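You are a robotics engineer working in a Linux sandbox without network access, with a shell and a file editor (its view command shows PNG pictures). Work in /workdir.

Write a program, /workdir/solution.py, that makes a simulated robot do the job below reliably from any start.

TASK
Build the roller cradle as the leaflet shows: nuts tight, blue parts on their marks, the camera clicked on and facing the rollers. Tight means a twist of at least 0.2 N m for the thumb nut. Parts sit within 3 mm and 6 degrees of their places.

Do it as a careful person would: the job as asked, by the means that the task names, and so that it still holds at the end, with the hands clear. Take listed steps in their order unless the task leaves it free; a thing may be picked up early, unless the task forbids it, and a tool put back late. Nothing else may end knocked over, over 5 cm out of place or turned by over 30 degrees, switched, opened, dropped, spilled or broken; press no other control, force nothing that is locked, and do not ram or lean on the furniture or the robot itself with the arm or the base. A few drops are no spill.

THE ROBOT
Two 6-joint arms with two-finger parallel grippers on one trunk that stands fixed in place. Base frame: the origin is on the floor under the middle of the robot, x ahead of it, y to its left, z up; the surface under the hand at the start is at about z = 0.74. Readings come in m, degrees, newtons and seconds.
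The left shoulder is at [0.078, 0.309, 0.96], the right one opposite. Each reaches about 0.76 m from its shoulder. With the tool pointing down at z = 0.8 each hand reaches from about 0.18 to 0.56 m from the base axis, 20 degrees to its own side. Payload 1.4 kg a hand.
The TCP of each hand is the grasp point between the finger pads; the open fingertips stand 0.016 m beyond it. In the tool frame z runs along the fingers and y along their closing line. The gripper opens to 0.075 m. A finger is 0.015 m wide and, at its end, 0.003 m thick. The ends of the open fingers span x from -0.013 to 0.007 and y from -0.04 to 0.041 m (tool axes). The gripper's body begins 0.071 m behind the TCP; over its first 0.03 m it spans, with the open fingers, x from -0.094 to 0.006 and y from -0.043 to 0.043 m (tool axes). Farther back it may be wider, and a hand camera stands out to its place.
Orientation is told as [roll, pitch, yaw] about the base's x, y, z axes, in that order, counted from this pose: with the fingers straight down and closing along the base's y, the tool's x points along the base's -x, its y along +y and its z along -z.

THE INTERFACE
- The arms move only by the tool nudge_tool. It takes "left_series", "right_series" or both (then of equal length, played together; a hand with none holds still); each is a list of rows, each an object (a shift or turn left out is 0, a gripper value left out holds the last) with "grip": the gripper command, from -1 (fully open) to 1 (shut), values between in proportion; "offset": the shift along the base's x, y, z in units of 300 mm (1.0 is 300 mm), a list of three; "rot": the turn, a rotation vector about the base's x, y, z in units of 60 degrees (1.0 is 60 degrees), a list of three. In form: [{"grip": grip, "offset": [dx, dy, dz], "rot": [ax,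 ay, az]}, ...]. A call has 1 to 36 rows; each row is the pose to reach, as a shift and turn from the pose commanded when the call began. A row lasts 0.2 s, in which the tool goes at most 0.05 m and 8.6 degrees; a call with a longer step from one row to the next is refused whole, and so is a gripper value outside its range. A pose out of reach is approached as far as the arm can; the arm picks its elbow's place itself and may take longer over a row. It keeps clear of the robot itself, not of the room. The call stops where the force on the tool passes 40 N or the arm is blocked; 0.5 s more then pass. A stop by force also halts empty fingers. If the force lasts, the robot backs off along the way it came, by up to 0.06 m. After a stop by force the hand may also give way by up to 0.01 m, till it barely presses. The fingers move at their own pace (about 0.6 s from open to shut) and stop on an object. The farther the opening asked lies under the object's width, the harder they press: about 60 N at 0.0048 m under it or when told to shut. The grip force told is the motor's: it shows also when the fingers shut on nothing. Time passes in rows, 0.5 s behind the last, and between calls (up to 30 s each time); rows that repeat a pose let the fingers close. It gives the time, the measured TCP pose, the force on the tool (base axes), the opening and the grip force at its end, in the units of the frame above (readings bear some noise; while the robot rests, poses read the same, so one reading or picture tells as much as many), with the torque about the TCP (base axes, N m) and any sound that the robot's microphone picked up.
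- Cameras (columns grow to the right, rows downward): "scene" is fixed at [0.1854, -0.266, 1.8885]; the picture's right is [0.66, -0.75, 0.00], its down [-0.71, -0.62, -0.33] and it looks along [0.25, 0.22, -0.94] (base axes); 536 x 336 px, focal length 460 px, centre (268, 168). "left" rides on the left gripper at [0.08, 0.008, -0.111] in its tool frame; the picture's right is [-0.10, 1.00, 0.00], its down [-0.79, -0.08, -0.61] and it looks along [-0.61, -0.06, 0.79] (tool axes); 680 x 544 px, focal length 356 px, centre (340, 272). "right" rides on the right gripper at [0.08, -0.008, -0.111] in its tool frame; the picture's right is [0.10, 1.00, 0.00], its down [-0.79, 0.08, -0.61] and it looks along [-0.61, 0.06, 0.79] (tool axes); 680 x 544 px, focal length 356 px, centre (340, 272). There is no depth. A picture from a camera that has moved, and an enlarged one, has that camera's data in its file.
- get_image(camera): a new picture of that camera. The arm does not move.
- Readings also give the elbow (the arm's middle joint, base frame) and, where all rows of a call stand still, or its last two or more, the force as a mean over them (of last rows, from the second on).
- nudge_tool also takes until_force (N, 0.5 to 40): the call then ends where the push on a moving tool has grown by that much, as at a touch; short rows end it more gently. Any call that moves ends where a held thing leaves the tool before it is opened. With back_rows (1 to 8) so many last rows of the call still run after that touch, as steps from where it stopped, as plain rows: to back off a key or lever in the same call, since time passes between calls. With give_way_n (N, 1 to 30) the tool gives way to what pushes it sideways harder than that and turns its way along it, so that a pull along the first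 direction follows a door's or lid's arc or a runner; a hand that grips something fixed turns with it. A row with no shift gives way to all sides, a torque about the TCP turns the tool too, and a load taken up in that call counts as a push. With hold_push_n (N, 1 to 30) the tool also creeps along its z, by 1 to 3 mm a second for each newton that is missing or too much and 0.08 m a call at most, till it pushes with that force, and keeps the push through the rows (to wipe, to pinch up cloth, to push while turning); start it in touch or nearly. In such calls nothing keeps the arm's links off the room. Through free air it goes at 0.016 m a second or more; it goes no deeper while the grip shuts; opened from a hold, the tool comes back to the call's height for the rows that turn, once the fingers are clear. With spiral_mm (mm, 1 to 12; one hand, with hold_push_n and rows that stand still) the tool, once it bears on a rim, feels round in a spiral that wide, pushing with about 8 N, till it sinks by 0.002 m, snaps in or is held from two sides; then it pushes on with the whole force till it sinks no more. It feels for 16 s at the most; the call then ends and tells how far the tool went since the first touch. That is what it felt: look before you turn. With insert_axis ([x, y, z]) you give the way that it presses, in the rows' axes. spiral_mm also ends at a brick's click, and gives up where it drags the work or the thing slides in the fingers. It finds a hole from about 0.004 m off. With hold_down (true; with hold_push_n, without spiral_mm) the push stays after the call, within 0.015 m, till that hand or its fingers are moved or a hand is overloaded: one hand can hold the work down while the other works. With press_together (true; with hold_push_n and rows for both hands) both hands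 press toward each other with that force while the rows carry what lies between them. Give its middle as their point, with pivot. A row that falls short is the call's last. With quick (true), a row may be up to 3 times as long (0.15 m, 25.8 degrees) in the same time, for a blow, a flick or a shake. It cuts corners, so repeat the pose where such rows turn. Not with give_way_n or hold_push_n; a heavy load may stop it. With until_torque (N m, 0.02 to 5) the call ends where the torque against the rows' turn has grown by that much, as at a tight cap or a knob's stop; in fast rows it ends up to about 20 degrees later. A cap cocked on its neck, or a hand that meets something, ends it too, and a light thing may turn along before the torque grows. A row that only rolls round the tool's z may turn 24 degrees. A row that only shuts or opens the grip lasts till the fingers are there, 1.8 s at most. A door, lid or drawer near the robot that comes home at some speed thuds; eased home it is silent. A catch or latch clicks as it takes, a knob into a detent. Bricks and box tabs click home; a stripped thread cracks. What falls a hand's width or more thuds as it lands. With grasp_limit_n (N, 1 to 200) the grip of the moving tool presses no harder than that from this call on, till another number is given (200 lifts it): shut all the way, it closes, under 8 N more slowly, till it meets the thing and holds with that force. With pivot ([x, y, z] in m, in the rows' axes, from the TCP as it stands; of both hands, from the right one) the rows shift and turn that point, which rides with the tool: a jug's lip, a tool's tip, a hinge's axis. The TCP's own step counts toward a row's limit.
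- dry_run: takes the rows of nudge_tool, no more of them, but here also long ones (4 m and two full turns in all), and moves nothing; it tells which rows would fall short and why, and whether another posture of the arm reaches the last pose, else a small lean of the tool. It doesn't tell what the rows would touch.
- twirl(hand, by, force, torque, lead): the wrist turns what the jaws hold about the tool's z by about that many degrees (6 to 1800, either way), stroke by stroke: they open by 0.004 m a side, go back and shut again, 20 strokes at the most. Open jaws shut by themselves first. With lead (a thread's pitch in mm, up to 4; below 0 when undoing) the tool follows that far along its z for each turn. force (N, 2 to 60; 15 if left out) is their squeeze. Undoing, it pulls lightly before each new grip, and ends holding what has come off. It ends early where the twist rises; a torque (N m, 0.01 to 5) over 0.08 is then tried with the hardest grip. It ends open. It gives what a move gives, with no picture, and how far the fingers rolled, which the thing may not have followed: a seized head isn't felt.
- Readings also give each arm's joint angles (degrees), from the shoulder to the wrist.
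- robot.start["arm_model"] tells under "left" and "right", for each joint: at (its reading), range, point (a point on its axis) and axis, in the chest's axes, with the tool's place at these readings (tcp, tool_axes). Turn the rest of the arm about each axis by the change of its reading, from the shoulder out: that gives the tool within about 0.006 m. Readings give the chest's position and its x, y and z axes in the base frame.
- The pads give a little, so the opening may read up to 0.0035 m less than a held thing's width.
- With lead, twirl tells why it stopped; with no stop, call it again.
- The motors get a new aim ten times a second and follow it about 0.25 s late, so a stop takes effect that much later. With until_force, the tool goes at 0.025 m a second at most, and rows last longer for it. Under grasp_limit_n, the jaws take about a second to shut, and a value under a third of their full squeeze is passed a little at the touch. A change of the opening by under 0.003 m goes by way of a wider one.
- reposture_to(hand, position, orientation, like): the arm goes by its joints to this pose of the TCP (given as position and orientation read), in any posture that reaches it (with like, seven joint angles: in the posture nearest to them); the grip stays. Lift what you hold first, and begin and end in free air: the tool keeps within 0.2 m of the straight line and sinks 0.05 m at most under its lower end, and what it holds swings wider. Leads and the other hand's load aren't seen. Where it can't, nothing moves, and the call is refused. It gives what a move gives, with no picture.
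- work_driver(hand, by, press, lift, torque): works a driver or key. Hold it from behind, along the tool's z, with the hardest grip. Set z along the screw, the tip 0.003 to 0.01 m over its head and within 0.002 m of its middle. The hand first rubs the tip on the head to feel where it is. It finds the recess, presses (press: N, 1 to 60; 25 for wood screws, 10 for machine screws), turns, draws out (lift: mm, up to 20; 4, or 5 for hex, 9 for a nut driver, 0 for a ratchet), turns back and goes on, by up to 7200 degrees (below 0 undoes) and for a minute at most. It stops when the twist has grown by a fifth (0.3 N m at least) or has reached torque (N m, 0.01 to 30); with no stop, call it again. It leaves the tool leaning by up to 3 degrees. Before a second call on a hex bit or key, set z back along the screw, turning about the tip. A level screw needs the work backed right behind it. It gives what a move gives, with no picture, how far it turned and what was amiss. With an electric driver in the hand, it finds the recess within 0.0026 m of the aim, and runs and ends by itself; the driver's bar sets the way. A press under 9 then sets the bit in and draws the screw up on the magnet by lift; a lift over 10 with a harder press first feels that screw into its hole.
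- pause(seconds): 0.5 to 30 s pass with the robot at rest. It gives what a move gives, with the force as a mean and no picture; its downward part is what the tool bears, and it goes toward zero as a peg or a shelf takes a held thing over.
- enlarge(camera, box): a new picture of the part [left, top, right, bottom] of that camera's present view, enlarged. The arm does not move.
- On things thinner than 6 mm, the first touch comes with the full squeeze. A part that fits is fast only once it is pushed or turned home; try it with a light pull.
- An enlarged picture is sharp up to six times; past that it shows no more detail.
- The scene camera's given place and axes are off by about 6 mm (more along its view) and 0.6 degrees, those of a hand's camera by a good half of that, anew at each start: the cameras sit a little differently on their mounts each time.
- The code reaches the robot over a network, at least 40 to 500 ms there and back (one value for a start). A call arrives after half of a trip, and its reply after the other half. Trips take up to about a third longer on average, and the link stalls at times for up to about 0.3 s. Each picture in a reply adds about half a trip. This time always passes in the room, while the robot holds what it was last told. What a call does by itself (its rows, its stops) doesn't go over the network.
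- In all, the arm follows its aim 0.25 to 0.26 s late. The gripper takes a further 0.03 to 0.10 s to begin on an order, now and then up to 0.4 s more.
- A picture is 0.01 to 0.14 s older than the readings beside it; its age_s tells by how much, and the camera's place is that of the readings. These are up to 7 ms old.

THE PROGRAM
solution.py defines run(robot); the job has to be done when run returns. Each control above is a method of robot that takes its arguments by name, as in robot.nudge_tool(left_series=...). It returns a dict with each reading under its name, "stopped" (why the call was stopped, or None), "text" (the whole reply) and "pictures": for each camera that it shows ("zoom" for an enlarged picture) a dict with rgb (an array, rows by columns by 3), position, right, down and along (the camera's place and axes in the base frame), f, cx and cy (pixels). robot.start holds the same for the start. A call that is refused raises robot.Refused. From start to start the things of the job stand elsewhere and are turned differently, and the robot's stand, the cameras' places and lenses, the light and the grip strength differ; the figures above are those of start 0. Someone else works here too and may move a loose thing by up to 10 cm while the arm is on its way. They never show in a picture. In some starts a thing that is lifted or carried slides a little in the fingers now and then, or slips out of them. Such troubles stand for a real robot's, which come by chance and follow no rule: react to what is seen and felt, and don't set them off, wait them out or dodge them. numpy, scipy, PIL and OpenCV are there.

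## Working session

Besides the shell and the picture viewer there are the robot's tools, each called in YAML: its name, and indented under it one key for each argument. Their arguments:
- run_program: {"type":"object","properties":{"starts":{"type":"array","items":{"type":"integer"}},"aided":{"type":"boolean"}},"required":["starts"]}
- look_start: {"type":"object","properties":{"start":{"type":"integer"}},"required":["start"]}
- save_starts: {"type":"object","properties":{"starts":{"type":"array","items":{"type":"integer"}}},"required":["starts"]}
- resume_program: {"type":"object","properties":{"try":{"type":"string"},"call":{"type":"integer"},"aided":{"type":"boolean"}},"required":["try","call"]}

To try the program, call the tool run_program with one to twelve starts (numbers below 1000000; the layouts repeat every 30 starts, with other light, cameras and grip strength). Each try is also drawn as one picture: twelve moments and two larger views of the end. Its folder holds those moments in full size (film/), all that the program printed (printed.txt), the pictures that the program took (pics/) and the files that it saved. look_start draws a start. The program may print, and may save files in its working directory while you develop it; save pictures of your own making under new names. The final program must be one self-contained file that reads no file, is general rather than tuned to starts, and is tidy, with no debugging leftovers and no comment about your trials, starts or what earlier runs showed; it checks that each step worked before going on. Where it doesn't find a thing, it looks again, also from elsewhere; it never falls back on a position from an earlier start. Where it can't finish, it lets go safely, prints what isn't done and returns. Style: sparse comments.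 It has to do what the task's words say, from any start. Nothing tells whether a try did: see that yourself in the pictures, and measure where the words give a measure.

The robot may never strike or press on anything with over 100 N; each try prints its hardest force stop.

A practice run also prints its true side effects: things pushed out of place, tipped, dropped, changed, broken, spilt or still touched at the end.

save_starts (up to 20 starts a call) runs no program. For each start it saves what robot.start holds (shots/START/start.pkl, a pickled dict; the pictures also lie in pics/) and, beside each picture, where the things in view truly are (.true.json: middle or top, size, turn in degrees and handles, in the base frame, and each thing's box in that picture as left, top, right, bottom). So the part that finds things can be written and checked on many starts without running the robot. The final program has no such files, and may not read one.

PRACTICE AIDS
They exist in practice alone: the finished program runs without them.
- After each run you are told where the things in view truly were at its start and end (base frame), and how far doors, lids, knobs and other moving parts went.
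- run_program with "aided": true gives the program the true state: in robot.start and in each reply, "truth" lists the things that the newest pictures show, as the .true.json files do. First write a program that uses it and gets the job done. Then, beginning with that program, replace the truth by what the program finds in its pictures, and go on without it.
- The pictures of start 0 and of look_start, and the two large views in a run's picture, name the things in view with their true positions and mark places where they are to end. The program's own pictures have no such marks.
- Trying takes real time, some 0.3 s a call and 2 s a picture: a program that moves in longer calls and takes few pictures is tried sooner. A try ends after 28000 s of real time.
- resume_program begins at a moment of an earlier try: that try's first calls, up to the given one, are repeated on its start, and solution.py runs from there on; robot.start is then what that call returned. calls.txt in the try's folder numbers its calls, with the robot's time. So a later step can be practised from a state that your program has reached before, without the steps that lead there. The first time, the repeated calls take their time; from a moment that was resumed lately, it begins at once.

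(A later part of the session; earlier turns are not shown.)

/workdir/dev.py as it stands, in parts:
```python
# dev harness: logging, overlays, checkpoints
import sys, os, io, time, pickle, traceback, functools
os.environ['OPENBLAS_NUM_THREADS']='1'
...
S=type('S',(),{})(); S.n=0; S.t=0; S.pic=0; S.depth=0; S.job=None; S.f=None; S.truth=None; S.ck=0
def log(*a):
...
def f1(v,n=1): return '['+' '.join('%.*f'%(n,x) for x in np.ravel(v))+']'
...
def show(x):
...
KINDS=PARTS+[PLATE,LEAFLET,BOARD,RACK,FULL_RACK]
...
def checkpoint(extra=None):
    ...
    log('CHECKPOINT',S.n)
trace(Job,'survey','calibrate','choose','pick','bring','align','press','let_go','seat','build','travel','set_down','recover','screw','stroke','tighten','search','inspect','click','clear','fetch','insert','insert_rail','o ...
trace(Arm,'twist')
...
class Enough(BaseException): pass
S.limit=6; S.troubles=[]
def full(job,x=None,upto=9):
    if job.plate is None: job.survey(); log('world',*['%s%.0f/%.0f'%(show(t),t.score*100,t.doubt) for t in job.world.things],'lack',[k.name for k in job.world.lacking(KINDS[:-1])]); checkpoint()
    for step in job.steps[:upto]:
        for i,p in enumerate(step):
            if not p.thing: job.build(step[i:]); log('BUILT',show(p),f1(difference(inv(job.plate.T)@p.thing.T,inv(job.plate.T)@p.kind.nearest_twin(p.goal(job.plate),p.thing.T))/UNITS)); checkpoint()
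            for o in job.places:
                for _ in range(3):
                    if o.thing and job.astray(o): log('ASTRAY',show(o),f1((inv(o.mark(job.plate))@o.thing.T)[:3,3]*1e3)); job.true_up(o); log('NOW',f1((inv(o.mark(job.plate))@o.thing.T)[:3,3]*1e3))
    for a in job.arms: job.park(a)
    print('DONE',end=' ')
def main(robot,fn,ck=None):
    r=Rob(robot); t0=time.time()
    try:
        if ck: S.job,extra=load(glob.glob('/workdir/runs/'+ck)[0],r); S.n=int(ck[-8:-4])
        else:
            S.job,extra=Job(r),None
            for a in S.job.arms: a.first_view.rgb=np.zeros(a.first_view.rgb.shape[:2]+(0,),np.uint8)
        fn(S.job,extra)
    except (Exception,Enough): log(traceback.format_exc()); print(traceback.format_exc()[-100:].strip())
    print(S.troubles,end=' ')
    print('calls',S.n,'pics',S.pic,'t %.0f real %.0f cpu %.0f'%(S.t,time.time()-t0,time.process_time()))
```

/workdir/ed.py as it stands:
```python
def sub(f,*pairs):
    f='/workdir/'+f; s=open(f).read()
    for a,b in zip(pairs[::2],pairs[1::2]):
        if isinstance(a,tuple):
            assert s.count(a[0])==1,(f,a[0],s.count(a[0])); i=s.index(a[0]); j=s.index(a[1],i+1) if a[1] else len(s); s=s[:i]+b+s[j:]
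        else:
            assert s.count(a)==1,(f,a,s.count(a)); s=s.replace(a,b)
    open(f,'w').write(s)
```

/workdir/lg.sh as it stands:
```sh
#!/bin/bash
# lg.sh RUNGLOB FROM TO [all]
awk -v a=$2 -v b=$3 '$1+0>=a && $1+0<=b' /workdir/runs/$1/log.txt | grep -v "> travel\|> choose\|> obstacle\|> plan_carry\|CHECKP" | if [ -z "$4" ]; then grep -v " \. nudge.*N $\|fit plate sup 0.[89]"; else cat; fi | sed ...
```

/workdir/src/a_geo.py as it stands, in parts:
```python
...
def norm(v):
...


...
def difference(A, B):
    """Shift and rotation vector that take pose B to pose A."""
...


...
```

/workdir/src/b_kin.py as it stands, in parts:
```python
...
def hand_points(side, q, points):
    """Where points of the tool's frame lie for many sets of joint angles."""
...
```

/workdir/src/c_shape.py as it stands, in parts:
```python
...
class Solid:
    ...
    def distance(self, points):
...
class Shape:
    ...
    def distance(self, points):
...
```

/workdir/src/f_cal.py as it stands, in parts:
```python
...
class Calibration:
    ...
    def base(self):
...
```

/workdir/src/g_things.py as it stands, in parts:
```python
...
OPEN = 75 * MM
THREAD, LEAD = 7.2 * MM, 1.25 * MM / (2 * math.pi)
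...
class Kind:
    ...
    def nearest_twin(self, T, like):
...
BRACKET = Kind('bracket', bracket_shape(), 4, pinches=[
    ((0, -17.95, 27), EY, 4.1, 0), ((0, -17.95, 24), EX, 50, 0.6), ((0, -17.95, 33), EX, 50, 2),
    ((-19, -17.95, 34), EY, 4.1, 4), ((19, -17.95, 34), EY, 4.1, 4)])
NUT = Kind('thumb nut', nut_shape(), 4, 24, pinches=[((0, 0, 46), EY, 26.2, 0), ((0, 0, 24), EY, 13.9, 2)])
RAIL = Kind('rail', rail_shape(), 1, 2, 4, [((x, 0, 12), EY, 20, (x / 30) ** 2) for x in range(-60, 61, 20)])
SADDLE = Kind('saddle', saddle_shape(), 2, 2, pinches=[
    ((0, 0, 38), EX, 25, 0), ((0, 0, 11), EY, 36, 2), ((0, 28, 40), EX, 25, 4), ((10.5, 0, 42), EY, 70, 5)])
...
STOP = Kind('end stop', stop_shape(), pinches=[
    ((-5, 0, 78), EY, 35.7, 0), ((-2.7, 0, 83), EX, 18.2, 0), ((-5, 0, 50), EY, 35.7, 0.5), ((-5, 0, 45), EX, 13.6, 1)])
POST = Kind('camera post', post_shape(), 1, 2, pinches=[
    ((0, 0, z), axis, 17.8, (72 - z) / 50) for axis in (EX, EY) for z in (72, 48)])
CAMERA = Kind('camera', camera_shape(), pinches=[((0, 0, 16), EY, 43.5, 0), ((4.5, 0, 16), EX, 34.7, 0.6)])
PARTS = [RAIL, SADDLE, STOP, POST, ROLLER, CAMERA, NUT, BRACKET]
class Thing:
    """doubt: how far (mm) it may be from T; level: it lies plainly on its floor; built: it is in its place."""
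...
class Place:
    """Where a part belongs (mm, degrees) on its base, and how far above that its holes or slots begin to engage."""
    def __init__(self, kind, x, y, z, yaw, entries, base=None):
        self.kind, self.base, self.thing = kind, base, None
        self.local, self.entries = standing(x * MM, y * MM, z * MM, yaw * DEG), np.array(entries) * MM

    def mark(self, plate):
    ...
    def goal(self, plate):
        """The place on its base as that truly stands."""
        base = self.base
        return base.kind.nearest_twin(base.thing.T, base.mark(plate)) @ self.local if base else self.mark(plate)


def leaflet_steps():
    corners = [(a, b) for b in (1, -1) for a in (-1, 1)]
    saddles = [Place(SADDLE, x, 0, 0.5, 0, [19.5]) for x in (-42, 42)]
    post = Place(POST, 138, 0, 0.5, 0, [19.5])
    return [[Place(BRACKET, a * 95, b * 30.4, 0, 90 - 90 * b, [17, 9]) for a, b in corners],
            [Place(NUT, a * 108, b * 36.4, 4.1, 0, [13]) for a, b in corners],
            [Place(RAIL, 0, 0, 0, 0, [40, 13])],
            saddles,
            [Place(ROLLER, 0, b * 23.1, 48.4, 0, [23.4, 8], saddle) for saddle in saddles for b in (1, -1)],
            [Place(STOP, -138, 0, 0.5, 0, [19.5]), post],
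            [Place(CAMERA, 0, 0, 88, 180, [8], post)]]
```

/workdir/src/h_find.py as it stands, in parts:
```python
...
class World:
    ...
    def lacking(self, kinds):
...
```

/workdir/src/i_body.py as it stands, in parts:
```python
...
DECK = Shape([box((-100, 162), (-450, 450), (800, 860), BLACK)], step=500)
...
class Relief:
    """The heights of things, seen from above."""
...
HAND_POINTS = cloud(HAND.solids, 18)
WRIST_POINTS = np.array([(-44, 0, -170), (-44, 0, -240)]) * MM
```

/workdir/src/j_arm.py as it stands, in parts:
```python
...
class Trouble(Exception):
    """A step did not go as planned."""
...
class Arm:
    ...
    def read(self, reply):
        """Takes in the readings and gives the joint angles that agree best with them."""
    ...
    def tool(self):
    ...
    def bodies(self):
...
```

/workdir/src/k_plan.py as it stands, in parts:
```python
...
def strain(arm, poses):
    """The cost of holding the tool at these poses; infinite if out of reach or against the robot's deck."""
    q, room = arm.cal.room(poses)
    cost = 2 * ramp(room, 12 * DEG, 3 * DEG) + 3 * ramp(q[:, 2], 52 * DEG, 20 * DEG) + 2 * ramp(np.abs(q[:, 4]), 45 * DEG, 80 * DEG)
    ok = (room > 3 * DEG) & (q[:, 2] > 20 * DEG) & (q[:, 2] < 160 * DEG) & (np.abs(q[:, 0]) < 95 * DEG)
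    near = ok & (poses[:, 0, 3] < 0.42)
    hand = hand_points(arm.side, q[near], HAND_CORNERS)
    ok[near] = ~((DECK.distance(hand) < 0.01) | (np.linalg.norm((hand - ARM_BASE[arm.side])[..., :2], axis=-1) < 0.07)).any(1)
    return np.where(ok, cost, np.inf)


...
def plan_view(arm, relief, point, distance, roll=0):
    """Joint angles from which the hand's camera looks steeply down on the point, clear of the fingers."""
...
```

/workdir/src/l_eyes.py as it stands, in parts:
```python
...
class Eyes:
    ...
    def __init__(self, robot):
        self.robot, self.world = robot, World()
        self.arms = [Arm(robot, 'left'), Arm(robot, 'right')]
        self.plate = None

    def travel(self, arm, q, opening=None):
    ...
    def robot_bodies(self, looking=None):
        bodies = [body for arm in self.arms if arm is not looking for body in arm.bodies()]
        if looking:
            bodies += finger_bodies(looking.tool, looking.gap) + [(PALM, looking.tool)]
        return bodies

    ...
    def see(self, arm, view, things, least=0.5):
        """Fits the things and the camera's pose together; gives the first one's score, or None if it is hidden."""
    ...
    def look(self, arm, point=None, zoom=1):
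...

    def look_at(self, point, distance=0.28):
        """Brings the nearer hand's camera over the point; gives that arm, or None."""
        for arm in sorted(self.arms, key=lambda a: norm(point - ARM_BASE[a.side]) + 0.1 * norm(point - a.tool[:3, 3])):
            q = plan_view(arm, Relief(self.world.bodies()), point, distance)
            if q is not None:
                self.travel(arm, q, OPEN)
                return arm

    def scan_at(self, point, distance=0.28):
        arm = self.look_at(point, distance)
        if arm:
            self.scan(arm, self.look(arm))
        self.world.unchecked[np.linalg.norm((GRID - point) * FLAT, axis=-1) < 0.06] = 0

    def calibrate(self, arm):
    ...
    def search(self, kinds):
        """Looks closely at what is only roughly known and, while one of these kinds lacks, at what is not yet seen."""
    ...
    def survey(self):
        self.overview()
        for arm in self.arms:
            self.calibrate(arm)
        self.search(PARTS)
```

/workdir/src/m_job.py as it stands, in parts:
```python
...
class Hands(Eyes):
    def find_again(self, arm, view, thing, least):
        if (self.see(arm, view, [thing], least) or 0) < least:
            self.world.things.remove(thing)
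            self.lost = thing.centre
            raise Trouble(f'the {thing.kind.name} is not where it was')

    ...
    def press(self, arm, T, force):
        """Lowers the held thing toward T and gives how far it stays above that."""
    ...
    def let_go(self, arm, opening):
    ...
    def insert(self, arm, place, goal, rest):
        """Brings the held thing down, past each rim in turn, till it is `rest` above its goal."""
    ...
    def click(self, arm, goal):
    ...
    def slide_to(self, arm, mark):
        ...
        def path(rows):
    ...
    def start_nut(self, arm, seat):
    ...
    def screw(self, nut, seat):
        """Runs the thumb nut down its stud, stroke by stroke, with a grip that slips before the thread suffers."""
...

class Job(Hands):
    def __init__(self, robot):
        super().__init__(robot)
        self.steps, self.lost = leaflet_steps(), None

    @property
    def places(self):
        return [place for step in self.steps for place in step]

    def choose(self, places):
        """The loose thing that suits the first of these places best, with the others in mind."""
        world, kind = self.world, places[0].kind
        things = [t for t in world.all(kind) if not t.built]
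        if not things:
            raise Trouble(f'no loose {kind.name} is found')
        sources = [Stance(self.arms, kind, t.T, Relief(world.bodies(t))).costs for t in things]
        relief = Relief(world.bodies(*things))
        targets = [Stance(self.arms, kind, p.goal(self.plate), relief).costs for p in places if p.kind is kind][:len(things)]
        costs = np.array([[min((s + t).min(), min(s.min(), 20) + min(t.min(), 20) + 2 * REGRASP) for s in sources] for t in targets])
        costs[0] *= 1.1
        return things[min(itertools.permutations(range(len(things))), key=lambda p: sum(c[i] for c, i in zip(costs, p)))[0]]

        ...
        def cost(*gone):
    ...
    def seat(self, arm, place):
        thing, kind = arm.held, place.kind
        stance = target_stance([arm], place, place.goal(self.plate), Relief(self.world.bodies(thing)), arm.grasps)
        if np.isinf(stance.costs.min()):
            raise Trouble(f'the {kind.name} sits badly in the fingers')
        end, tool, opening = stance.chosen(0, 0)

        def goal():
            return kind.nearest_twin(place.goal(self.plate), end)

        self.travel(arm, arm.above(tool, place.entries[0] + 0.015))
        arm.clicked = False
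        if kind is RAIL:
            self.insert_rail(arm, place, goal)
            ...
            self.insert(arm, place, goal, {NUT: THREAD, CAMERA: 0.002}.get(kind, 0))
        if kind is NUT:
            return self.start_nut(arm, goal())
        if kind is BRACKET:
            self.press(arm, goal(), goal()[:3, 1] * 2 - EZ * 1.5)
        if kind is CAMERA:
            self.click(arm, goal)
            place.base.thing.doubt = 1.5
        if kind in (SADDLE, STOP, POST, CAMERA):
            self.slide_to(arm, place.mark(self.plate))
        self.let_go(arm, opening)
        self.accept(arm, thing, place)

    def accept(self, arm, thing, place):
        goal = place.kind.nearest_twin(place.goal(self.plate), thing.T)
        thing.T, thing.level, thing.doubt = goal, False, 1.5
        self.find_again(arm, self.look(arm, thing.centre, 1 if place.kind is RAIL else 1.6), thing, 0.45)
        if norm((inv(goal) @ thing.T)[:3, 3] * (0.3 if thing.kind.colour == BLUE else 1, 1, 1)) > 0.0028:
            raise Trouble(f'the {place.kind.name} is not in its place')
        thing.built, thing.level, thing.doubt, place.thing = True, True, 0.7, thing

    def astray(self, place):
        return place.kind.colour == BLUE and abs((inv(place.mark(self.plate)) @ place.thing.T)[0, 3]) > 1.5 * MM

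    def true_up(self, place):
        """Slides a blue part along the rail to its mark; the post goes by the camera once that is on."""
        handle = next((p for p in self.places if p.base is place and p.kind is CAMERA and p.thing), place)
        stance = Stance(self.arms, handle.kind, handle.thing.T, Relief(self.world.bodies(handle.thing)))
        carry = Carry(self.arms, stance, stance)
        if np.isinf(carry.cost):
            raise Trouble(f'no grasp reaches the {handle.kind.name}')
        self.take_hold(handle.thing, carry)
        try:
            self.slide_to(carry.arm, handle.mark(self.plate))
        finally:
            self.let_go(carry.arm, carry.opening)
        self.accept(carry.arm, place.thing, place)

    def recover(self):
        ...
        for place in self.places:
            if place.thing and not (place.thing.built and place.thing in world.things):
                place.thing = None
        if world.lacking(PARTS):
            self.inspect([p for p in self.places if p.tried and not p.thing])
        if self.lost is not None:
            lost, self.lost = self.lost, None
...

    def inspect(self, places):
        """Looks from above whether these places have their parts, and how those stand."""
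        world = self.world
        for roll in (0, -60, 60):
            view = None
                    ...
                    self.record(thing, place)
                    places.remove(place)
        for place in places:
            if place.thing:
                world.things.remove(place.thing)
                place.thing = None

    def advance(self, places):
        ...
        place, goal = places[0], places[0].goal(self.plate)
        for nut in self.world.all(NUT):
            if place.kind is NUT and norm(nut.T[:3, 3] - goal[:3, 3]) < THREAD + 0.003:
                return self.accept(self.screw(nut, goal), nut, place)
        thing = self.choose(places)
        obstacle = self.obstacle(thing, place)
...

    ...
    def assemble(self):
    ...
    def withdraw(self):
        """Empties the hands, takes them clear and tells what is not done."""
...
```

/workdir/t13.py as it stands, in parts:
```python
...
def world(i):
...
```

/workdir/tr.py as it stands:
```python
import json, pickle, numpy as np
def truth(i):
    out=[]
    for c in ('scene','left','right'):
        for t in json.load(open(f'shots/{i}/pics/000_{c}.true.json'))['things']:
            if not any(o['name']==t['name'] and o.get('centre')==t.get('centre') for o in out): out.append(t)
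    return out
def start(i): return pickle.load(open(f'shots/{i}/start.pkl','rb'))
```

```bash
cd /workdir && cat > /tmp/e.py <<'E'
from ed import sub
sub('src/l_eyes.py',
("    def look_at(self, point","    def scan_at"),
'''    def look_at(self, point, distance=0.28, roll=0):
        """Brings the nearer hand's camera over the point; gives that arm, or None."""
        for arm in sorted(self.arms, key=lambda a: norm(point - ARM_BASE[a.side]) + 0.1 * norm(point - a.tool[:3, 3])):
            q = plan_view(arm, Relief(self.world.bodies()), point, distance, roll)
            if q is not None:
                self.travel(arm, q, OPEN)
                return arm

''',
"        self.plate = None\n","        self.plate, self.surveyed = None, False\n",
"""            self.calibrate(arm)
        self.search(PARTS)
""","""            self.calibrate(arm)
        self.surveyed = True
        self.search(PARTS)
""")
sub('src/g_things.py',
"self.kind, self.base, self.thing = kind, base, None","self.kind, self.base, self.thing, self.tried = kind, base, None, False",
"@ self.local if base else self.mark(plate)\n","""@ self.local if base and base.thing else self.mark(plate)

    def holds(self, thing, plate):
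        \"\"\"Blue parts may still be slid along the rail, and nuts turned down.\"\"\"
        offset = (inv(self.kind.nearest_twin(self.goal(plate), thing.T)) @ thing.T)[:3, 3]
        return norm(offset * (self.kind.colour != BLUE, 1, 0.25 if self.kind is NUT else 1)) < 2.8 * MM
""")
sub('src/m_job.py',
"class Job(Hands):","PATIENCE = 12\n\n\nclass Job(Hands):",
("        if kind is NUT:\n            return self.start_nut","    def astray"),
'''        if kind is BRACKET:
            self.press(arm, goal(), goal()[:3, 1] * 2 - EZ * 1.5)
        if kind is CAMERA:
            self.click(arm, goal)
            place.base.thing.doubt = 1.5
        place.tried = True
        if kind is NUT:
            return self.start_nut(arm, goal())
        self.leave(arm, place, opening)
        self.accept(arm, thing, place)

    def leave(self, arm, place, opening):
        """Lets go; what rides on the rail is first slid to its mark."""
        try:
            if place.kind in (SADDLE, STOP, POST, CAMERA):
                self.slide_to(arm, place.mark(self.plate))
        finally:
            self.let_go(arm, opening)

    def accept(self, arm, thing, place):
        thing.T, thing.level, thing.doubt = place.kind.nearest_twin(place.goal(self.plate), thing.T), False, 1.5
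        self.find_again(arm, self.look(arm, thing.centre, 1 if place.kind is RAIL else 1.6), thing, 0.45)
        if not place.holds(thing, self.plate):
            place.tried = False
            raise Trouble(f'the {place.kind.name} is not in its place')
        place.fill(thing)

''',
"""        try:
            self.slide_to(carry.arm, handle.mark(self.plate))
        finally:
            self.let_go(carry.arm, carry.opening)
""","""        self.leave(carry.arm, handle, carry.opening)
""",
"""            if place.thing and not (place.thing.built and place.thing in world.things):
                place.thing = None
        if world.lacking(PARTS):
            self.inspect([p for p in self.places if p.tried and not p.thing])
""","""            if place.thing not in world.things:
                place.thing = None
        self.inspect([p for p in self.places if p.tried and not p.thing])
""",
("        for roll in (0, -60, 60):","        for place in places:\n            if place.thing:"),
'''        for roll, doubt in ((0, 2), (-60, 4), (60, 4)):
            view = point = None
            for place in sorted(places, key=lambda p: p.mark(self.plate)[1, 3]):
                goal = place.goal(self.plate)
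                if not view or norm(goal[:2, 3] - point[:2]) > 0.07:
                    point = goal[:3, 3]
                    arm = self.look_at(point, 0.24, roll)
                    view = arm and self.look(arm)
                thing = place.thing or self.loose_at(place) or Thing(place.kind, goal)
                thing.level, thing.doubt = False, doubt
                if view and (self.see(arm, view, [thing]) or 0) > 0.5 and place.holds(thing, self.plate):
                    world.things += [thing] * (thing not in world.things)
                    place.fill(thing)
                    places.remove(place)
''',
"""        for nut in self.world.all(NUT):
            if place.kind is NUT and norm(nut.T[:3, 3] - goal[:3, 3]) < THREAD + 0.003:
                return self.accept(self.screw(nut, goal), nut, place)
""","""        nut = place.kind is NUT and self.loose_at(place)
        if nut:
            return self.accept(self.screw(nut, goal), nut, place)
""",
"""    def choose(self, places):""","""    def loose_at(self, place):
        return next((t for t in self.world.all(place.kind) if not t.built and norm((t.T - place.goal(self.plate))[:3, 3]) < 0.011), None)

    def choose(self, places):""",
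"""                    place.fill(thing)
                    places.remove(place)
""","""                    places.remove(place)
                    if place.kind is not NUT:
                        place.fill(thing)
""")
sub('src/g_things.py',
"""

def leaflet_steps():""","""
    def fill(self, thing):
        thing.built, thing.level, thing.doubt, self.thing = True, True, 0.7, thing


def leaflet_steps():""")
sub('dev.py',
("def full(job,x=None","def main("),
'''_nm=Job.next_move
def nmv(job):
    if not any(p.tried for p in job.places): log('world',*['%s%.0f/%.0f'%(show(t),t.score*100,t.doubt) for t in job.world.things],'lack',[k.name for k in job.world.lacking(KINDS[:-1])])
    checkpoint()
    if sum(bool(p.thing) for p in job.places)>=S.upto: raise Enough()
    return _nm(job)
Job.next_move=nmv; S.upto=99
_fill=Place.fill
def fill(p,t):
    _fill(p,t); P=S.job.plate; log('BUILT',show(p),f1(difference(inv(P.T)@t.T,inv(P.T)@p.kind.nearest_twin(p.mark(P),t.T))/UNITS))
Place.fill=fill
lib.print=lambda *a: (log('PRINT',*a), 'again' in a[0] or print(*a))
def full(job,x=None):
    job.assemble(); job.withdraw()
''',
"'obstacle','true_up')","'obstacle','true_up','advance','accept','withdraw','slide_to')",
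"time.time()-t0,time.process_time()))","time.time()-t0,time.process_time()),'MB',resource.getrusage(0).ru_maxrss//1024)",
"traceback, functools","traceback, functools, resource")
E
python3 - <<'E'
import sys; sys.path.insert(0,'/workdir')
exec(open('/tmp/e.py').read())
E
cat > solution.py <<'E'
import sys; sys.path.insert(0,'/workdir')
from dev import *
S.limit=2
def go(job,x):
    for a in job.arms: a.clicked=False
    job.surveyed=True
    for p in job.places: p.tried=bool(p.thing)
    r=job.steps[4]
    ts=[p.thing for p in r if p.thing]
    for p in r:
        p.thing=next((t for t in ts if norm(t.centre-p.goal(job.plate)[:3,3])<.01),None); p.tried=bool(p.thing)
    full(job)
def run(robot): main(robot,go,'019_start35/ck0751.pkl')
E
python3 -c "import solution"
```

```text
(no output)
```

resume_program:
  try: "019_start35"
  call: 751

```text
start 35: the program ran to its end; ended at 1455 s after 148 calls; force stops 0; side effects: none; picture: runs/022_start35/film.png
truly, at the start (base frame, m): cradle bracket middle [0.573, 0.245, 0.76], turned -80.0 degrees; cradle bracket middle [0.522, 0.515, 0.76], turned -29.0 degrees; cradle bracket middle [0.47, -0.218, 0.76], turned -26.0 degrees; cradle bracket middle [0.29, -0.253, 0.76], turned 159.0 degrees; cradle rail middle [0.236, 0.073, 0.75], turned 61.0 degrees; roller saddle middle [0.414, 0.487, 0.767], turned -103.0 degrees; roller middle [0.44, -0.334, 0.77], turned -76.0 degrees; roller middle [0.489, -0.322, 0.77], turned -76.0 degrees; roller saddle middle [0.377, 0.206, 0.767], turned -177.0 degrees; roller middle [0.537, -0.31, 0.77], turned -76.0 degrees; roller middle [0.586, -0.298, 0.77], turned -76.0 degrees; end stop middle [0.226, 0.248, 0.79], turned -173.0 degrees; camera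 post middle [0.347, -0.417, 0.788], turned 179.0 degrees; thumb nut middle [0.455, 0.276, 0.766], turned 41.0 degrees; thumb nut middle [0.418, 0.356, 0.778], turned -170.0 degrees; thumb nut middle [0.57, 0.404, 0.766], turned -51.0 degrees
truly, at the end (base frame, m): cradle bracket middle [0.431, -0.095, 0.772], turned -90.0 degrees; cradle bracket middle [0.431, 0.095, 0.772], turned -90.0 degrees; cradle bracket middle [0.369, -0.095, 0.772], turned 90.0 degrees; cradle bracket middle [0.369, 0.095, 0.772], turned 90.0 degrees; cradle rail middle [0.4, 0.0, 0.762], turned 90.0 degrees; roller saddle middle [0.399, -0.042, 0.78], turned -90.0 degrees; roller middle [0.377, 0.042, 0.802], turned -89.0 degrees; roller middle [0.422, 0.041, 0.802], turned -90.0 degrees; roller saddle middle [0.4, 0.042, 0.78], turned -90.0 degrees; roller middle [0.376, -0.043, 0.802], turned -90.0 degrees; roller middle [0.422, -0.042, 0.802], turned -90.0 degrees; end stop middle [0.4, 0.138, 0.803], turned -90.0 degrees; camera post middle [0.4, -0.138, 0.801], turned -90.0 degrees; thumb nut middle [0.436, -0.108, 0.783], turned -51.0 degrees; thumb nut middle [0.364, -0.108, 0.783], turned 117.0 degrees; thumb nut middle [0.436, 0.108, 0.783], turned 14.0 degrees
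f len(S.troubles)>S.limit: raise Enough()
                                ^^^^^^^^^^^^^^
dev.Enough
['881 the camera is not where it was', '890 the camera is not where it was', '899 the camera is not where it was'] calls 899 pics 36 t 1455 real 253 cpu 12 MB 165
```

```bash
cd /workdir && W=200 ./lg.sh 022_start35 868 900 | head -60; ls runs/022_start35/o | tail -n 30 | tr '\n' ' '; cat m.py
```

```text
 868 1408.6 settle 4 [-0.1 -1.6 -0.0 -0.1 -0.1 -0.6] -> [-0.2 -0.4 -0.3 0.1 -0.1 0.2] 
 869 1408.6 fit saddle sup 0.90 seen 108 d [-0.0 0.0 0.0 -0.0 -0.0 0.0] x2 0
 869 1408.6 > let_go left 0.035
 872 1412.9 > accept left <saddle [392 -41 780]> <at saddle [42 0]>
 873 1412.9 fit saddle sup 0.93 seen 123 d [-0.0 0.0 0.0 0.0 0.0 0.0] x2 0
 873 1412.9 BUILT <at saddle [42 0]> [-0.5 -0.7 0.5 -0.4 0.2 -0.4]
 873 1412.9 > advance <at camera [0 0]>
 873 1412.9 < choose <camera [204 -279 755]> 
 873 1412.9 < plan_carry <carry right 0.9 w44 o60 lean -5 to [392 -137 841]> 
 873 1412.9 > pick <camera [204 -279 755]> <carry right 0.9 w44 o60 lean -5 to [392 -137 841]>
 875 1420.6 . repos r 0 [98.4 -524.2 1030.0] F [-0 -0 0] Tz 0.01 gap 34.0 0N 
 877 1424.1 fit camera sup 0.91 seen 69 d [0.6 -0.4 -0.7 -0.0 -0.0 -0.4] x2 1
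 879 1426.8 settle 1 [3.7 0.5 -0.8 0.1 -0.5 0.1] -> [0.3 0.6 0.4 0.2 -0.2 0.2] 
 881 1428.5 fit camera sup 0.31 seen 83 d [-0.1 -0.3 0.1 0.1 -0.0 -0.8] x2 0
 881 1428.5 TROUBLE the camera is not where it was
 881 1428.5 PRINT Trying again: the camera is not where it was.
 881 1428.5 > recover
 882 1430.8 > inspect
 882 1430.8 > scan_at
 884 1433.8 > advance <at camera [0 0]>
 884 1433.8 < choose <camera [205 -279 755]> 
 884 1433.8 < plan_carry <carry right 0.9 w44 o60 lean -5 to [392 -137 841]> 
 884 1433.8 > pick <camera [205 -279 755]> <carry right 0.9 w44 o60 lean -5 to [392 -137 841]>
 886 1437.4 fit camera sup 0.90 seen 69 d [0.2 -0.3 -0.7 -0.0 -0.0 -0.5] x2 1
 888 1440.2 settle 1 [2.5 -0.6 -2.2 0.2 -0.3 -0.0] -> [1.0 -0.2 0.1 0.1 -0.1 -0.0] 
 890 1442.0 fit camera sup 0.36 seen 83 d [-0.5 0.6 0.1 0.1 0.1 0.2] x2 0
 890 1442.0 TROUBLE the camera is not where it was
 890 1442.0 PRINT Trying again: the camera is not where it was.
 890 1442.0 > recover
 891 1444.3 > inspect
 891 1444.3 > scan_at
 893 1447.3 > advance <at camera [0 0]>
 893 1447.3 < choose <camera [204 -279 755]> 
 893 1447.3 < plan_carry <carry right 0.9 w44 o60 lean -5 to [392 -137 841]> 
 893 1447.3 > pick <camera [204 -279 755]> <carry right 0.9 w44 o60 lean -5 to [392 -137 841]>
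 895 1450.9 fit camera sup 0.96 seen 69 d [0.4 -0.4 -0.8 0.1 -0.1 -0.0] x2 1
 897 1453.5 settle 1 [2.1 -0.1 -1.5 0.0 -0.4 -0.2] -> [1.5 -0.0 0.6 0.1 -0.5 -0.1] 
 899 1455.1 fit camera sup 0.22 seen 83 d [-0.7 -0.0 -0.1 -0.0 0.0 -0.7] x2 0
 899 1455.1 TROUBLE the camera is not where it was
 899 1455.1 Traceback (most recent call last):
0837_post.jpg 0839_plate.jpg 0839_post.jpg 0842_plate.jpg 0842_post.jpg 0848_plate.jpg 0848_post.jpg 0852_plate.jpg 0852_post.jpg 0856_plate.jpg 0856_saddle.jpg 0860_plate.jpg 0860_saddle.jpg 0864_plate.jpg 0864_saddle.jpg 0869_plate.jpg 0869_saddle.jpg 0873_plate.jpg 0873_saddle.jpg 0877_camera.jpg 0877_plate.jpg 0881_camera.jpg 0884_plate.jpg 0886_camera.jpg 0886_plate.jpg 0890_camera.jpg 0893_plate.jpg 0895_camera.jpg 0895_plate.jpg 0899_camera.jpg import sys, cv2, numpy as np
# usage: m.py out cols scale files...
out, cols, sc = sys.argv[1], int(sys.argv[2]), float(sys.argv[3])
ims=[cv2.imread(f) for f in sys.argv[4:]]
ims=[cv2.resize(i,None,fx=sc,fy=sc,interpolation=cv2.INTER_CUBIC if sc>1 else cv2.INTER_AREA) for i in ims]
h=max(i.shape[0] for i in ims); w=max(i.shape[1] for i in ims)
rows=(len(ims)+cols-1)//cols
M=np.zeros((rows*h,cols*w,3),np.uint8)
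for k,i in enumerate(ims):
    M[k//cols*h:k//cols*h+i.shape[0],k%cols*w:k%cols*w+i.shape[1]]=i
    cv2.putText(M,sys.argv[4+k].split('/')[-1][:-4],(k%cols*w+3,k//cols*h+12),0,0.45,(0,255,255),1)
cv2.imwrite(out,M)
```

```bash
cd /workdir && python3 m.py v/a.png 2 0.8 runs/022_start35/o/0877_camera.jpg runs/022_start35/o/0881_camera.jpg; W=200 ./lg.sh 022_start35 751 868 | grep "BUILT\|true_up\|TROUB\|FAIL"
```

```text
 796 1304.6 BUILT <at roller [0 23]> [-1.7 -1.1 1.4 -0.1 -0.4 0.5]
 825 1344.9 BUILT <at end stop [-138 0]> [0.6 0.5 0.6 0.2 -0.0 0.0]
 852 1382.9 BUILT <at camera post [138 0]> [-0.1 -0.1 0.9 -0.0 0.3 0.1]
 852 1382.9 > true_up <at saddle [42 0]>
```

View /workdir/v/a.png

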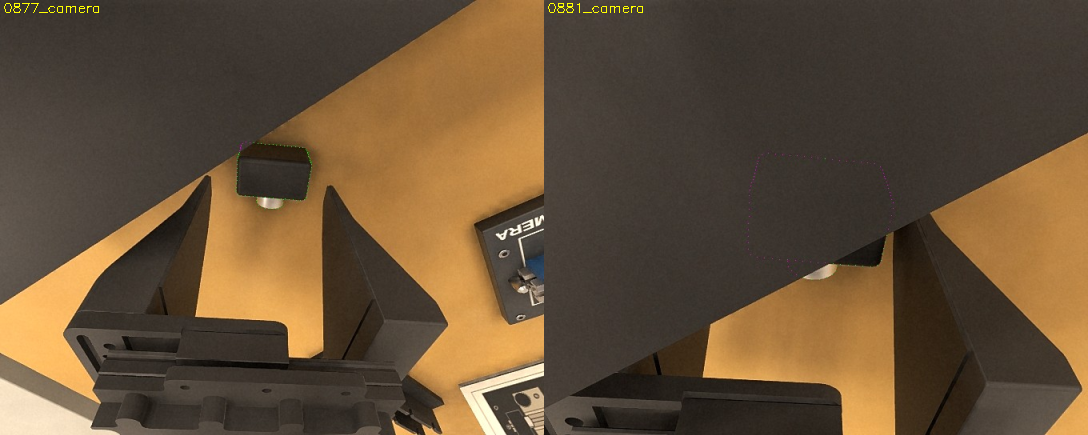

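```bash
cd /workdir && cat src/b_kin.py && cat > /tmp/e.py <<'E'
from ed import sub
sub('src/k_plan.py',
"""    return np.where(ok, cost, np.inf)
""","""    cost[near] += 5 * (DECK.distance(hand_points(arm.side, q[near], LINE_OF_SIGHT)) < 0.015).any(1)
    return np.where(ok, cost, np.inf)
""")
sub('src/i_body.py',"WRIST_POINTS = np.array([(-44, 0, -170), (-44, 0, -240)]) * MM\n",
"WRIST_POINTS = np.array([(-44, 0, -170), (-44, 0, -240)]) * MM\nLINE_OF_SIGHT = np.linspace((80, 0, -111), (10, 0, 8), 8) * MM\n")
sub('src/l_eyes.py',"+ [(PALM, looking.tool)]\n        return bodies","+ [(PALM, looking.tool), (DECK, looking.cal.base)]\n        return bodies")
sub('src/m_job.py',"""        if (self.see(arm, view, [thing], least) or 0) < least:
""","""        score = self.see(arm, view, [thing], least)
        if score is not None and score < least:
""")
E
python3 - <<'E'
import sys; sys.path.insert(0,'/workdir')
exec(open('/tmp/e.py').read())
E
cat > solution.py <<'E'
import sys; sys.path.insert(0,'/workdir')
from dev import *
S.limit=2
def run(robot): main(robot,full,'022_start35/ck0873.pkl')
E
cat > /usr/local/bin/edit <<'E'
#!/usr/bin/env python3
import sys; sys.path.insert(0,'/workdir')
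from ed import sub
exec(sys.stdin.read())
E
chmod +x /usr/local/bin/edit; python3 -c "import solution"; grep -c . runs/022_start35/calls.txt; tail -n 2 runs/022_start35/calls.txt | cut -c1-150
```

```text
# ---------------------------------------------------------------- the arms' kinematics

ARM_BASE = {'left': np.array([0.06, 0.3, 0.96]), 'right': np.array([0.06, -0.3, 0.96])}
SHOULDER, UPPER, FORE, FORE_BEND, WRIST = 0.02, 0.264, 0.25224, 13.765 * DEG, 0.074
TCP_OFFSET = np.array([0.044, 0, 0.1663])
# swing, shoulder, elbow, wrist pitch, wrist yaw, roll
LIMITS = np.array([[-140, 140], [-88, 118], [15, 175], [-88, 88], [-88, 88], [-118, 118]]) * DEG


def forward(side, q):
    """Tool pose and the places of shoulder, elbow and the two wrist joints."""
    out = np.array([math.cos(q[0]), math.sin(q[0]), 0])
    across = np.array([-out[1], out[0], 0])

    def link(a):
        return math.sin(a) * out + math.cos(a) * EZ

    pitch = q[1] + q[2] + q[3]
    joints = np.cumsum([ARM_BASE[side] + SHOULDER * out, UPPER * link(q[1]),
                        FORE * link(q[1] + q[2] - FORE_BEND), WRIST * link(pitch)], axis=0)
    z = math.cos(q[4]) * link(pitch) + math.sin(q[4]) * across
    y0 = math.cos(q[4]) * across - math.sin(q[4]) * link(pitch)
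    x0 = link(pitch + math.pi / 2)
    c, s = math.cos(q[5]), math.sin(q[5])
    R = np.array([c * x0 + s * y0, c * y0 - s * x0, z]).T
    return pose(joints[3] + R @ TCP_OFFSET, R), joints


def hand_points(side, q, points):
    """Where points of the tool's frame lie for many sets of joint angles."""
    def turn(a, b, angle):
        return a * np.cos(angle) - b * np.sin(angle), a * np.sin(angle) + b * np.cos(angle)

    q, (x, y, z) = q.T[..., None], (points + TCP_OFFSET).T
    x, y = turn(x, y, q[5])
    z, y = turn(z, y, q[4])
    for length, angle in ((WRIST, q[3] + FORE_BEND), (FORE, q[2] - FORE_BEND), (UPPER, q[1])):
        z, x = turn(z + length, x, angle)
    return np.stack([*turn(x + SHOULDER, y, q[0]), z], -1) + ARM_BASE[side]


def inverse(side, T):
    """Joint angles for tool poses (..., 4, 4) and their least distance from a limit, negative if out of reach."""
    x, z = T[..., :3, 0], T[..., :3, 2]
    w = T[..., :3, 3] - T[..., :3, :3] @ TCP_OFFSET - ARM_BASE[side]
    swing = np.arctan2(w[..., 1], w[..., 0])
    c, s = np.cos(swing), np.sin(swing)
    pitch = (np.arctan2(z[..., 0] * c + z[..., 1] * s, z[..., 2]) + 1) % (2 * math.pi) - 1
    yaw = np.arcsin(np.clip(z[..., 1] * c - z[..., 0] * s, -1, 1))
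    x_out, x_across = x[..., 0] * c + x[..., 1] * s, x[..., 1] * c - x[..., 0] * s
    sp, cp = np.sin(pitch), np.cos(pitch)
    roll = np.arctan2(np.cos(yaw) * x_across - np.sin(yaw) * (x_out * sp + x[..., 2] * cp), x_out * cp - x[..., 2] * sp)
    r, h = np.hypot(w[..., 0], w[..., 1]) - SHOULDER - WRIST * sp, w[..., 2] - WRIST * cp
    stretch = (r * r + h * h - UPPER ** 2 - FORE ** 2) / (2 * UPPER * FORE)
    bend = np.arccos(np.clip(stretch, -1, 1))
    shoulder = np.arctan2(r, h) - np.arctan2(FORE * np.sin(bend), UPPER + FORE * np.cos(bend))
    q = np.stack([swing, shoulder, bend + FORE_BEND, pitch - shoulder - bend - FORE_BEND, yaw, roll], -1)
    room = np.minimum(q - LIMITS[:, 0], LIMITS[:, 1] - q).min(-1)
    return q, room - np.maximum(stretch - 1, 0)
899
898 1455.1 s nudge_tool
899 1455.3 s enlargebash: /usr/local/bin/edit: No such file or directory
chmod: cannot access '/usr/local/bin/edit': No such file or directory
```

```bash
cd /workdir && cat > edit <<'E'
#!/usr/bin/env python3
import sys; sys.path.insert(0,'/workdir')
from ed import sub
exec(sys.stdin.read())
E
chmod +x edit; cat > solution.py <<'E'
import sys; sys.path.insert(0,'/workdir')
from dev import *
S.limit=2
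def go(job,x):
    for a in job.arms: a.clicked=False
    job.surveyed=True
    for p in job.places: p.tried=bool(p.thing)
    r=job.steps[4]
    ts=[p.thing for p in r if p.thing]
    for p in r:
        p.thing=next((t for t in ts if norm(t.centre-p.goal(job.plate)[:3,3])<.01),None); p.tried=bool(p.thing)
    full(job)
def run(robot): main(robot,go,'019_start35/ck0751.pkl')
E
python3 -c "import solution"
```

```text
(no output)
```

resume_program:
  try: "019_start35"
  call: 751

```text
start 35: the program ran to its end; ended at 1449 s after 142 calls; force stops 0; side effects: none; picture: runs/023_start35/film.png
truly, at the start (base frame, m): cradle bracket middle [0.573, 0.245, 0.76], turned -80.0 degrees; cradle bracket middle [0.522, 0.515, 0.76], turned -29.0 degrees; cradle bracket middle [0.47, -0.218, 0.76], turned -26.0 degrees; cradle bracket middle [0.29, -0.253, 0.76], turned 159.0 degrees; cradle rail middle [0.236, 0.073, 0.75], turned 61.0 degrees; roller saddle middle [0.414, 0.487, 0.767], turned -103.0 degrees; roller middle [0.44, -0.334, 0.77], turned -76.0 degrees; roller middle [0.489, -0.322, 0.77], turned -76.0 degrees; roller saddle middle [0.377, 0.206, 0.767], turned -177.0 degrees; roller middle [0.537, -0.31, 0.77], turned -76.0 degrees; roller middle [0.586, -0.298, 0.77], turned -76.0 degrees; end stop middle [0.226, 0.248, 0.79], turned -173.0 degrees; camera post middle [0.347, -0.417, 0.788], turned 179.0 degrees; thumb nut middle [0.455, 0.276, 0.766], turned 41.0 degrees; thumb nut middle [0.418, 0.356, 0.778], turned -170.0 degrees; thumb nut middle [0.57, 0.404, 0.766], turned -51.0 degrees
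truly, at the end (base frame, m): cradle bracket middle [0.431, -0.095, 0.772], turned -90.0 degrees; cradle bracket middle [0.431, 0.095, 0.772], turned -90.0 degrees; cradle bracket middle [0.369, -0.095, 0.772], turned 90.0 degrees; cradle bracket middle [0.369, 0.095, 0.772], turned 90.0 degrees; cradle rail middle [0.4, 0.0, 0.762], turned 90.0 degrees; roller saddle middle [0.4, -0.041, 0.78], turned -89.0 degrees; roller middle [0.377, 0.042, 0.802], turned -89.0 degrees; roller middle [0.422, 0.041, 0.802], turned -90.0 degrees; roller saddle middle [0.4, 0.042, 0.78], turned -90.0 degrees; roller middle [0.376, -0.042, 0.802], turned -89.0 degrees; roller middle [0.423, -0.04, 0.802], turned -89.0 degrees; end stop middle [0.4, 0.138, 0.803], turned -90.0 degrees; camera post middle [0.4, -0.138, 0.801], turned -90.0 degrees; thumb nut middle [0.436, -0.108, 0.783], turned -51.0 degrees; thumb nut middle [0.364, -0.108, 0.783], turned 117.0 degrees; thumb nut middle [0.436, 0.108, 0.783], turned 14.0 degrees
The cradle is built.
[] calls 893 pics 38 t 1449 real 301 cpu 11 MB 168
```

View /workdir/runs/023_start35/film.png

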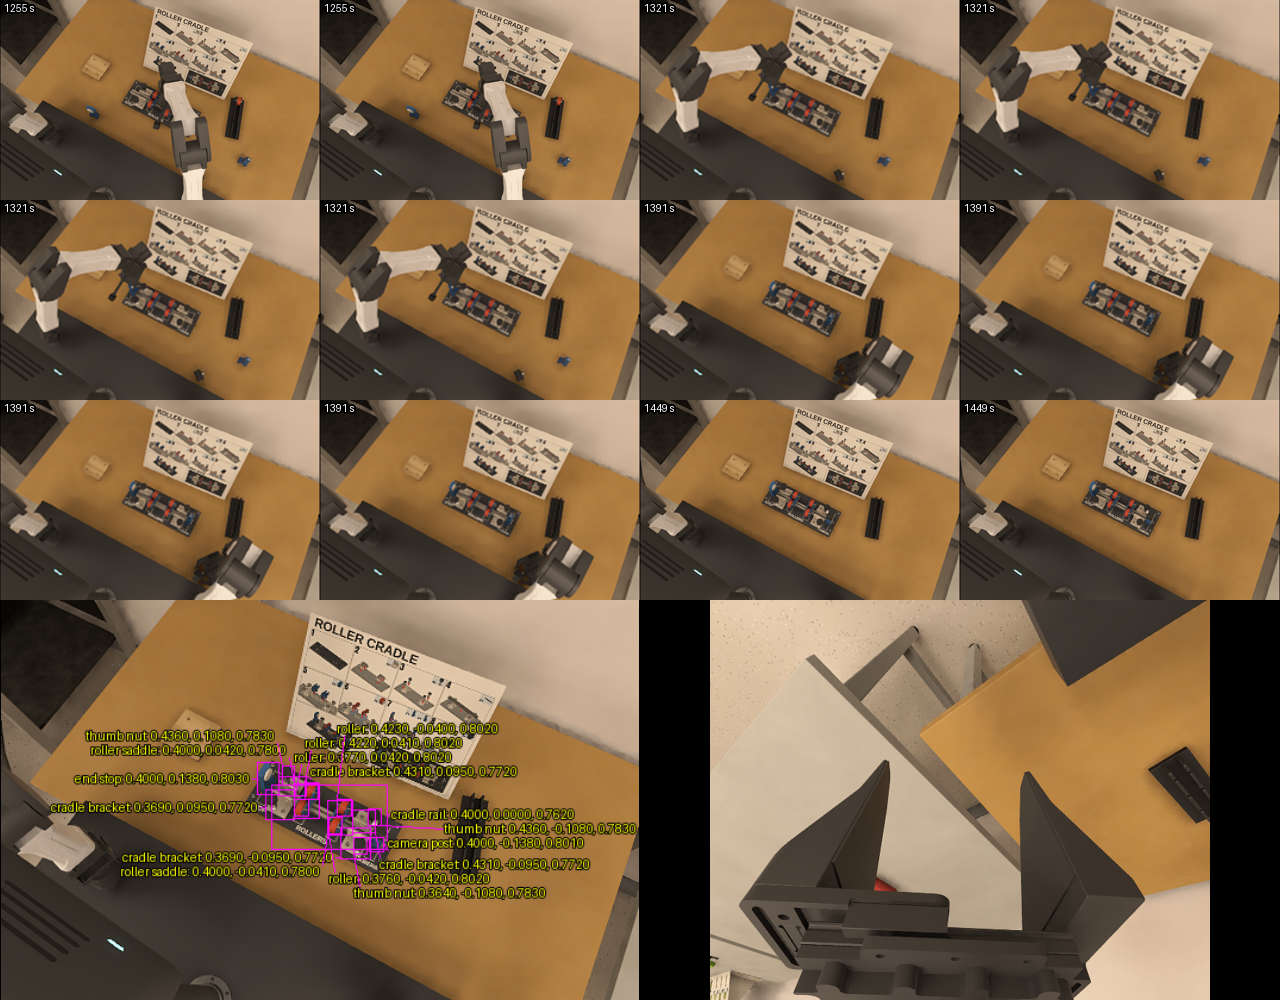

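```bash
cd /workdir && W=170 ./lg.sh 023_start35 862 900 | head -70; ls runs/023_start35/film
```

```text
 863 1403.3 settle 2 [-0.3 -1.1 -14.9 -1.3 0.4 0.4] -> [-0.3 0.3 -0.3 -0.3 0.0 0.2] 
 864 1403.3 fit camera sup 0.91 seen 63 d [0.0 0.0 -0.1 -0.3 0.2 0.1] x2 0
 865 1404.7 settle 1 [-0.3 1.1 -0.5 -0.1 -0.1 0.0] -> [-0.2 0.1 -0.7 0.0 0.2 0.2] 
 866 1404.7 fit camera sup 0.90 seen 63 d [-0.0 0.0 -0.2 -0.1 -0.2 -0.1] x2 0
 867 1406.1 settle 1 [-0.4 -0.1 -6.4 0.0 0.3 0.3] -> [0.3 -0.2 -0.6 0.0 -0.1 0.2] 
 868 1407.1 settle 1 [0.3 -0.2 -2.6 0.0 -0.1 0.2] -> [-0.1 -0.1 -0.9 -0.1 0.0 0.1] 
 868 1407.1 > click right
 873 1412.2 . nudge r 2 [391.9 -133.9 860.5] F [1 -1 5] Tz 0.00 gap 43.2 58N heard: snap
 874 1413.0 > slide_to right
 874 1413.0 > align right 0.0005 1.5
 875 1413.0 fit camera sup 0.91 seen 61 d [0.0 0.1 -0.4 -0.3 -0.3 0.0] x2 0
 876 1414.4 settle 1 [0.8 1.0 0.1 0.1 0.4 0.1] -> [0.1 -0.1 -0.2 -0.1 0.1 -0.1] 
 877 1414.4 fit camera sup 0.92 seen 61 d [0.0 -0.1 0.4 0.3 0.1 -0.1] x2 0
 877 1414.4 > let_go right 0.0595
 880 1418.8 > accept right <camera [392 -133 856]> <at camera [0 0]>
 881 1418.8 fit camera sup 0.92 seen 74 d [-0.5 0.2 -0.3 0.0 -0.9 -0.3] x2 0
 881 1418.8 BUILT <at camera [0 0]> [0.0 -0.2 0.7 0.5 0.4 -0.1]
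 881 1418.8 > inspect <at saddle [-42 0]>
 883 1422.7 fit post sup 0.96 seen 64 d [-0.1 -0.0 -0.1 -0.0 -0.3 -0.2] x2 0
 883 1422.7 BUILT <at camera post [138 0]> [0.2 -0.2 0.8 0.2 0.0 -0.0]
 883 1422.7 fit camera sup 0.87 seen 70 d [0.5 0.2 -0.3 -0.7 -0.4 -0.3] x2 0
 883 1422.7 BUILT <at camera [0 0]> [-0.3 1.0 0.7 0.9 -0.6 -0.6]
 885 1426.3 fit roller sup 0.89 seen 37 d [-0.1 -0.1 0.2 -0.4 1.8 0.0] x2 0
 885 1426.3 BUILT <at roller [0 -23]> [0.3 -0.9 1.9 -4.9 -0.6 0.7]
 885 1426.3 fit saddle sup 0.85 seen 64 d [-0.2 -0.1 0.1 -0.2 0.4 0.1] x2 0
 885 1426.3 BUILT <at saddle [42 0]> [-1.2 -0.8 0.5 -0.7 -0.2 1.0]
 885 1426.3 fit roller sup 0.91 seen 35 d [0.3 0.3 -0.4 0.8 -0.3 -0.3] x2 0
 885 1426.3 BUILT <at roller [0 23]> [-2.1 -0.7 1.1 0.1 0.4 0.3]
 887 1433.1 . repos l 0 [97.7 523.9 1030.1] F [0 1 -0] Tz 0.00 gap 34.3 0N 
 889 1438.4 fit roller sup 0.90 seen 39 d [-0.1 0.1 0.5 -0.3 1.8 0.0] x2 0
 889 1438.4 BUILT <at roller [0 -23]> [0.2 -0.4 1.9 -5.4 -0.4 0.8]
 889 1438.4 fit saddle sup 0.80 seen 72 d [-0.0 0.1 -0.5 0.7 0.9 -0.2] x2 0
 889 1438.4 BUILT <at saddle [-42 0]> [-0.2 -1.0 0.2 -1.3 0.8 0.3]
 889 1438.4 fit roller sup 0.87 seen 37 d [0.2 -0.2 -0.3 -0.7 0.6 -0.1] x2 0
 889 1438.4 BUILT <at roller [0 23]> [1.0 -1.0 0.8 -5.9 -0.4 0.4]
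 891 1441.5 fit stop sup 0.94 seen 78 d [-0.1 0.0 0.3 -0.0 -0.1 -0.0] x2 0
 891 1441.5 BUILT <at end stop [-138 0]> [-0.4 -0.0 1.0 0.2 0.1 -0.0]
 891 1441.5 > withdraw
 893 1448.7 PRINT The cradle is built.
00_1255s.png
01_1255s.png
02_1321s.png
03_1321s.png
04_1321s.png
05_1321s.png
06_1391s.png
07_1391s.png
08_1391s.png
09_1391s.png
10_1449s.png
11_1449s.png
```

```bash
cd /workdir && python3 m.py v/a.png 2 0.8 runs/023_start35/o/0883_camera.jpg runs/023_start35/o/0891_stop.jpg; head -c 2500 t13.py; echo ======; head -c 2500 t14.py; ls -la t1?.py
```

```text
# offline planner check on true layouts
from lib import *
from tr import truth,start
class Rb:
    Refused=Exception
    def reposture_to(s,**k): raise Exception()
def world(i):
    r=Rb(); r.start=start(i); arms=[Arm(r,'left'),Arm(r,'right')]; w=World()
    v=View(r.start['pictures']['scene']); v.rgb=cv2.resize(v.rgb,None,fx=2,fy=2); v.f*=2; v.c=(v.c+.5)*2-.5
    f=Finder(w,v,sum([a.bodies() for a in arms],[])); f.find([PLATE],.11,.012,.2); f.find([LEAFLET],.2,.11,.2); f.find([BOARD],.08,.012,.3,2); w.bare[:]=1
    R=[]
    for t in truth(i):
        k=NAMES[t['name']]; T=standing(0,0,0,t['yaw']*DEG+(k is CAMERA)*math.pi)
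        if k is NUT and t['tilt']>20: T=T@k.rests[1 if t['tilt']<150 else 2]
        T=shifted(T,np.array(t['centre'])-apply(T,k.shape.centre)); w.things.append(Thing(k,T))
        if k is ROLLER: R.append(T)
    if len(R)==4: w.things.append(Thing(RACK,pose(np.mean([T[:3,3] for T in R],0)-EZ*.03,R[0][:3,:3])))
    return w,arms
if __name__=='__main__':
  for i in [int(a) for a in sys.argv[1:]] or range(30):
    w,arms=world(i); t0=time.time(); out=[]
    if not w.all(PLATE): print(i,'no plate'); continue
    pl=w.all(PLATE)[0]; pl.T=PLATE.nearest_twin(pl.T,standing(0,0,0,-math.pi/2)); pl.T=standing(*pl.T[:2,3],PLATE_TOP,heading(pl.T[:,0]))
    for step in leaflet_steps():
        for p in step:
            g=p.goal(pl); c=[t for t in w.all(p.kind) if not t.built]
            if c:
                t=min(c,key=lambda t:t.centre[1]*-np.sign(g[1,3])); s=''
                for n in range(4):
                    cy,last=plan_carry(w,arms,t,g,p.entry+.012)
                    if not np.isfinite(cy.cost): s+='X(%s d%.2f)'%('src' if np.isfinite(cy.target.costs.min()) else 'goal',min(norm((t.centre-b)[:2]) for b in ARM_BASE.values())); break
                    s+=cy.arm.side[0].upper()+'%d'%cy.cost
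                    if last: break
                    t.T=cy.end
                out.append(p.kind.name.split()[-1][:2]+s)
            else: t=Thing(p.kind,g); w.things.append(t)
            t.T=g; t.built=True; p.thing=t
    print(i,'%.2f %.0fs'%(pl.T[0,3],time.time()-t0),' '.join(out))
======
from dev import *
job,arm,v=snap('018_start35',590)
place=job.steps[2][0]; thing=arm.held
stance = target_stance([arm], place, place.goal(job.plate), Relief(job.world.bodies(thing)), arm.grasps)
end, tool, opening = stance.chosen(0, 0)
g=arm.above(tool, place.entries[0] + 0.015)
t=time.time(); w=plan_way(arm,Relief(job.world.bodies(thing)),g,None); print(time.time()-t)
for q in w: T=arm.cal.tool(q)@arm.hold; print(f1(q/DEG),f1(apply(T,[[-.155,0,0],[.155,0,0]])*1e3,0))
-rw-r--r-- 1 agent agent  579 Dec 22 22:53 t10.py
-rw-r--r-- 1 agent agent  425 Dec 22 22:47 t11.py
-rw-r--r-- 1 agent agent  907 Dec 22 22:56 t12.py
-rw-r--r-- 1 agent agent 2131 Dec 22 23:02 t13.py
-rw-r--r-- 1 agent agent  473 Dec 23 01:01 t14.py
-rw-r--r-- 1 agent agent  827 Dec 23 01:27 t15.py
```

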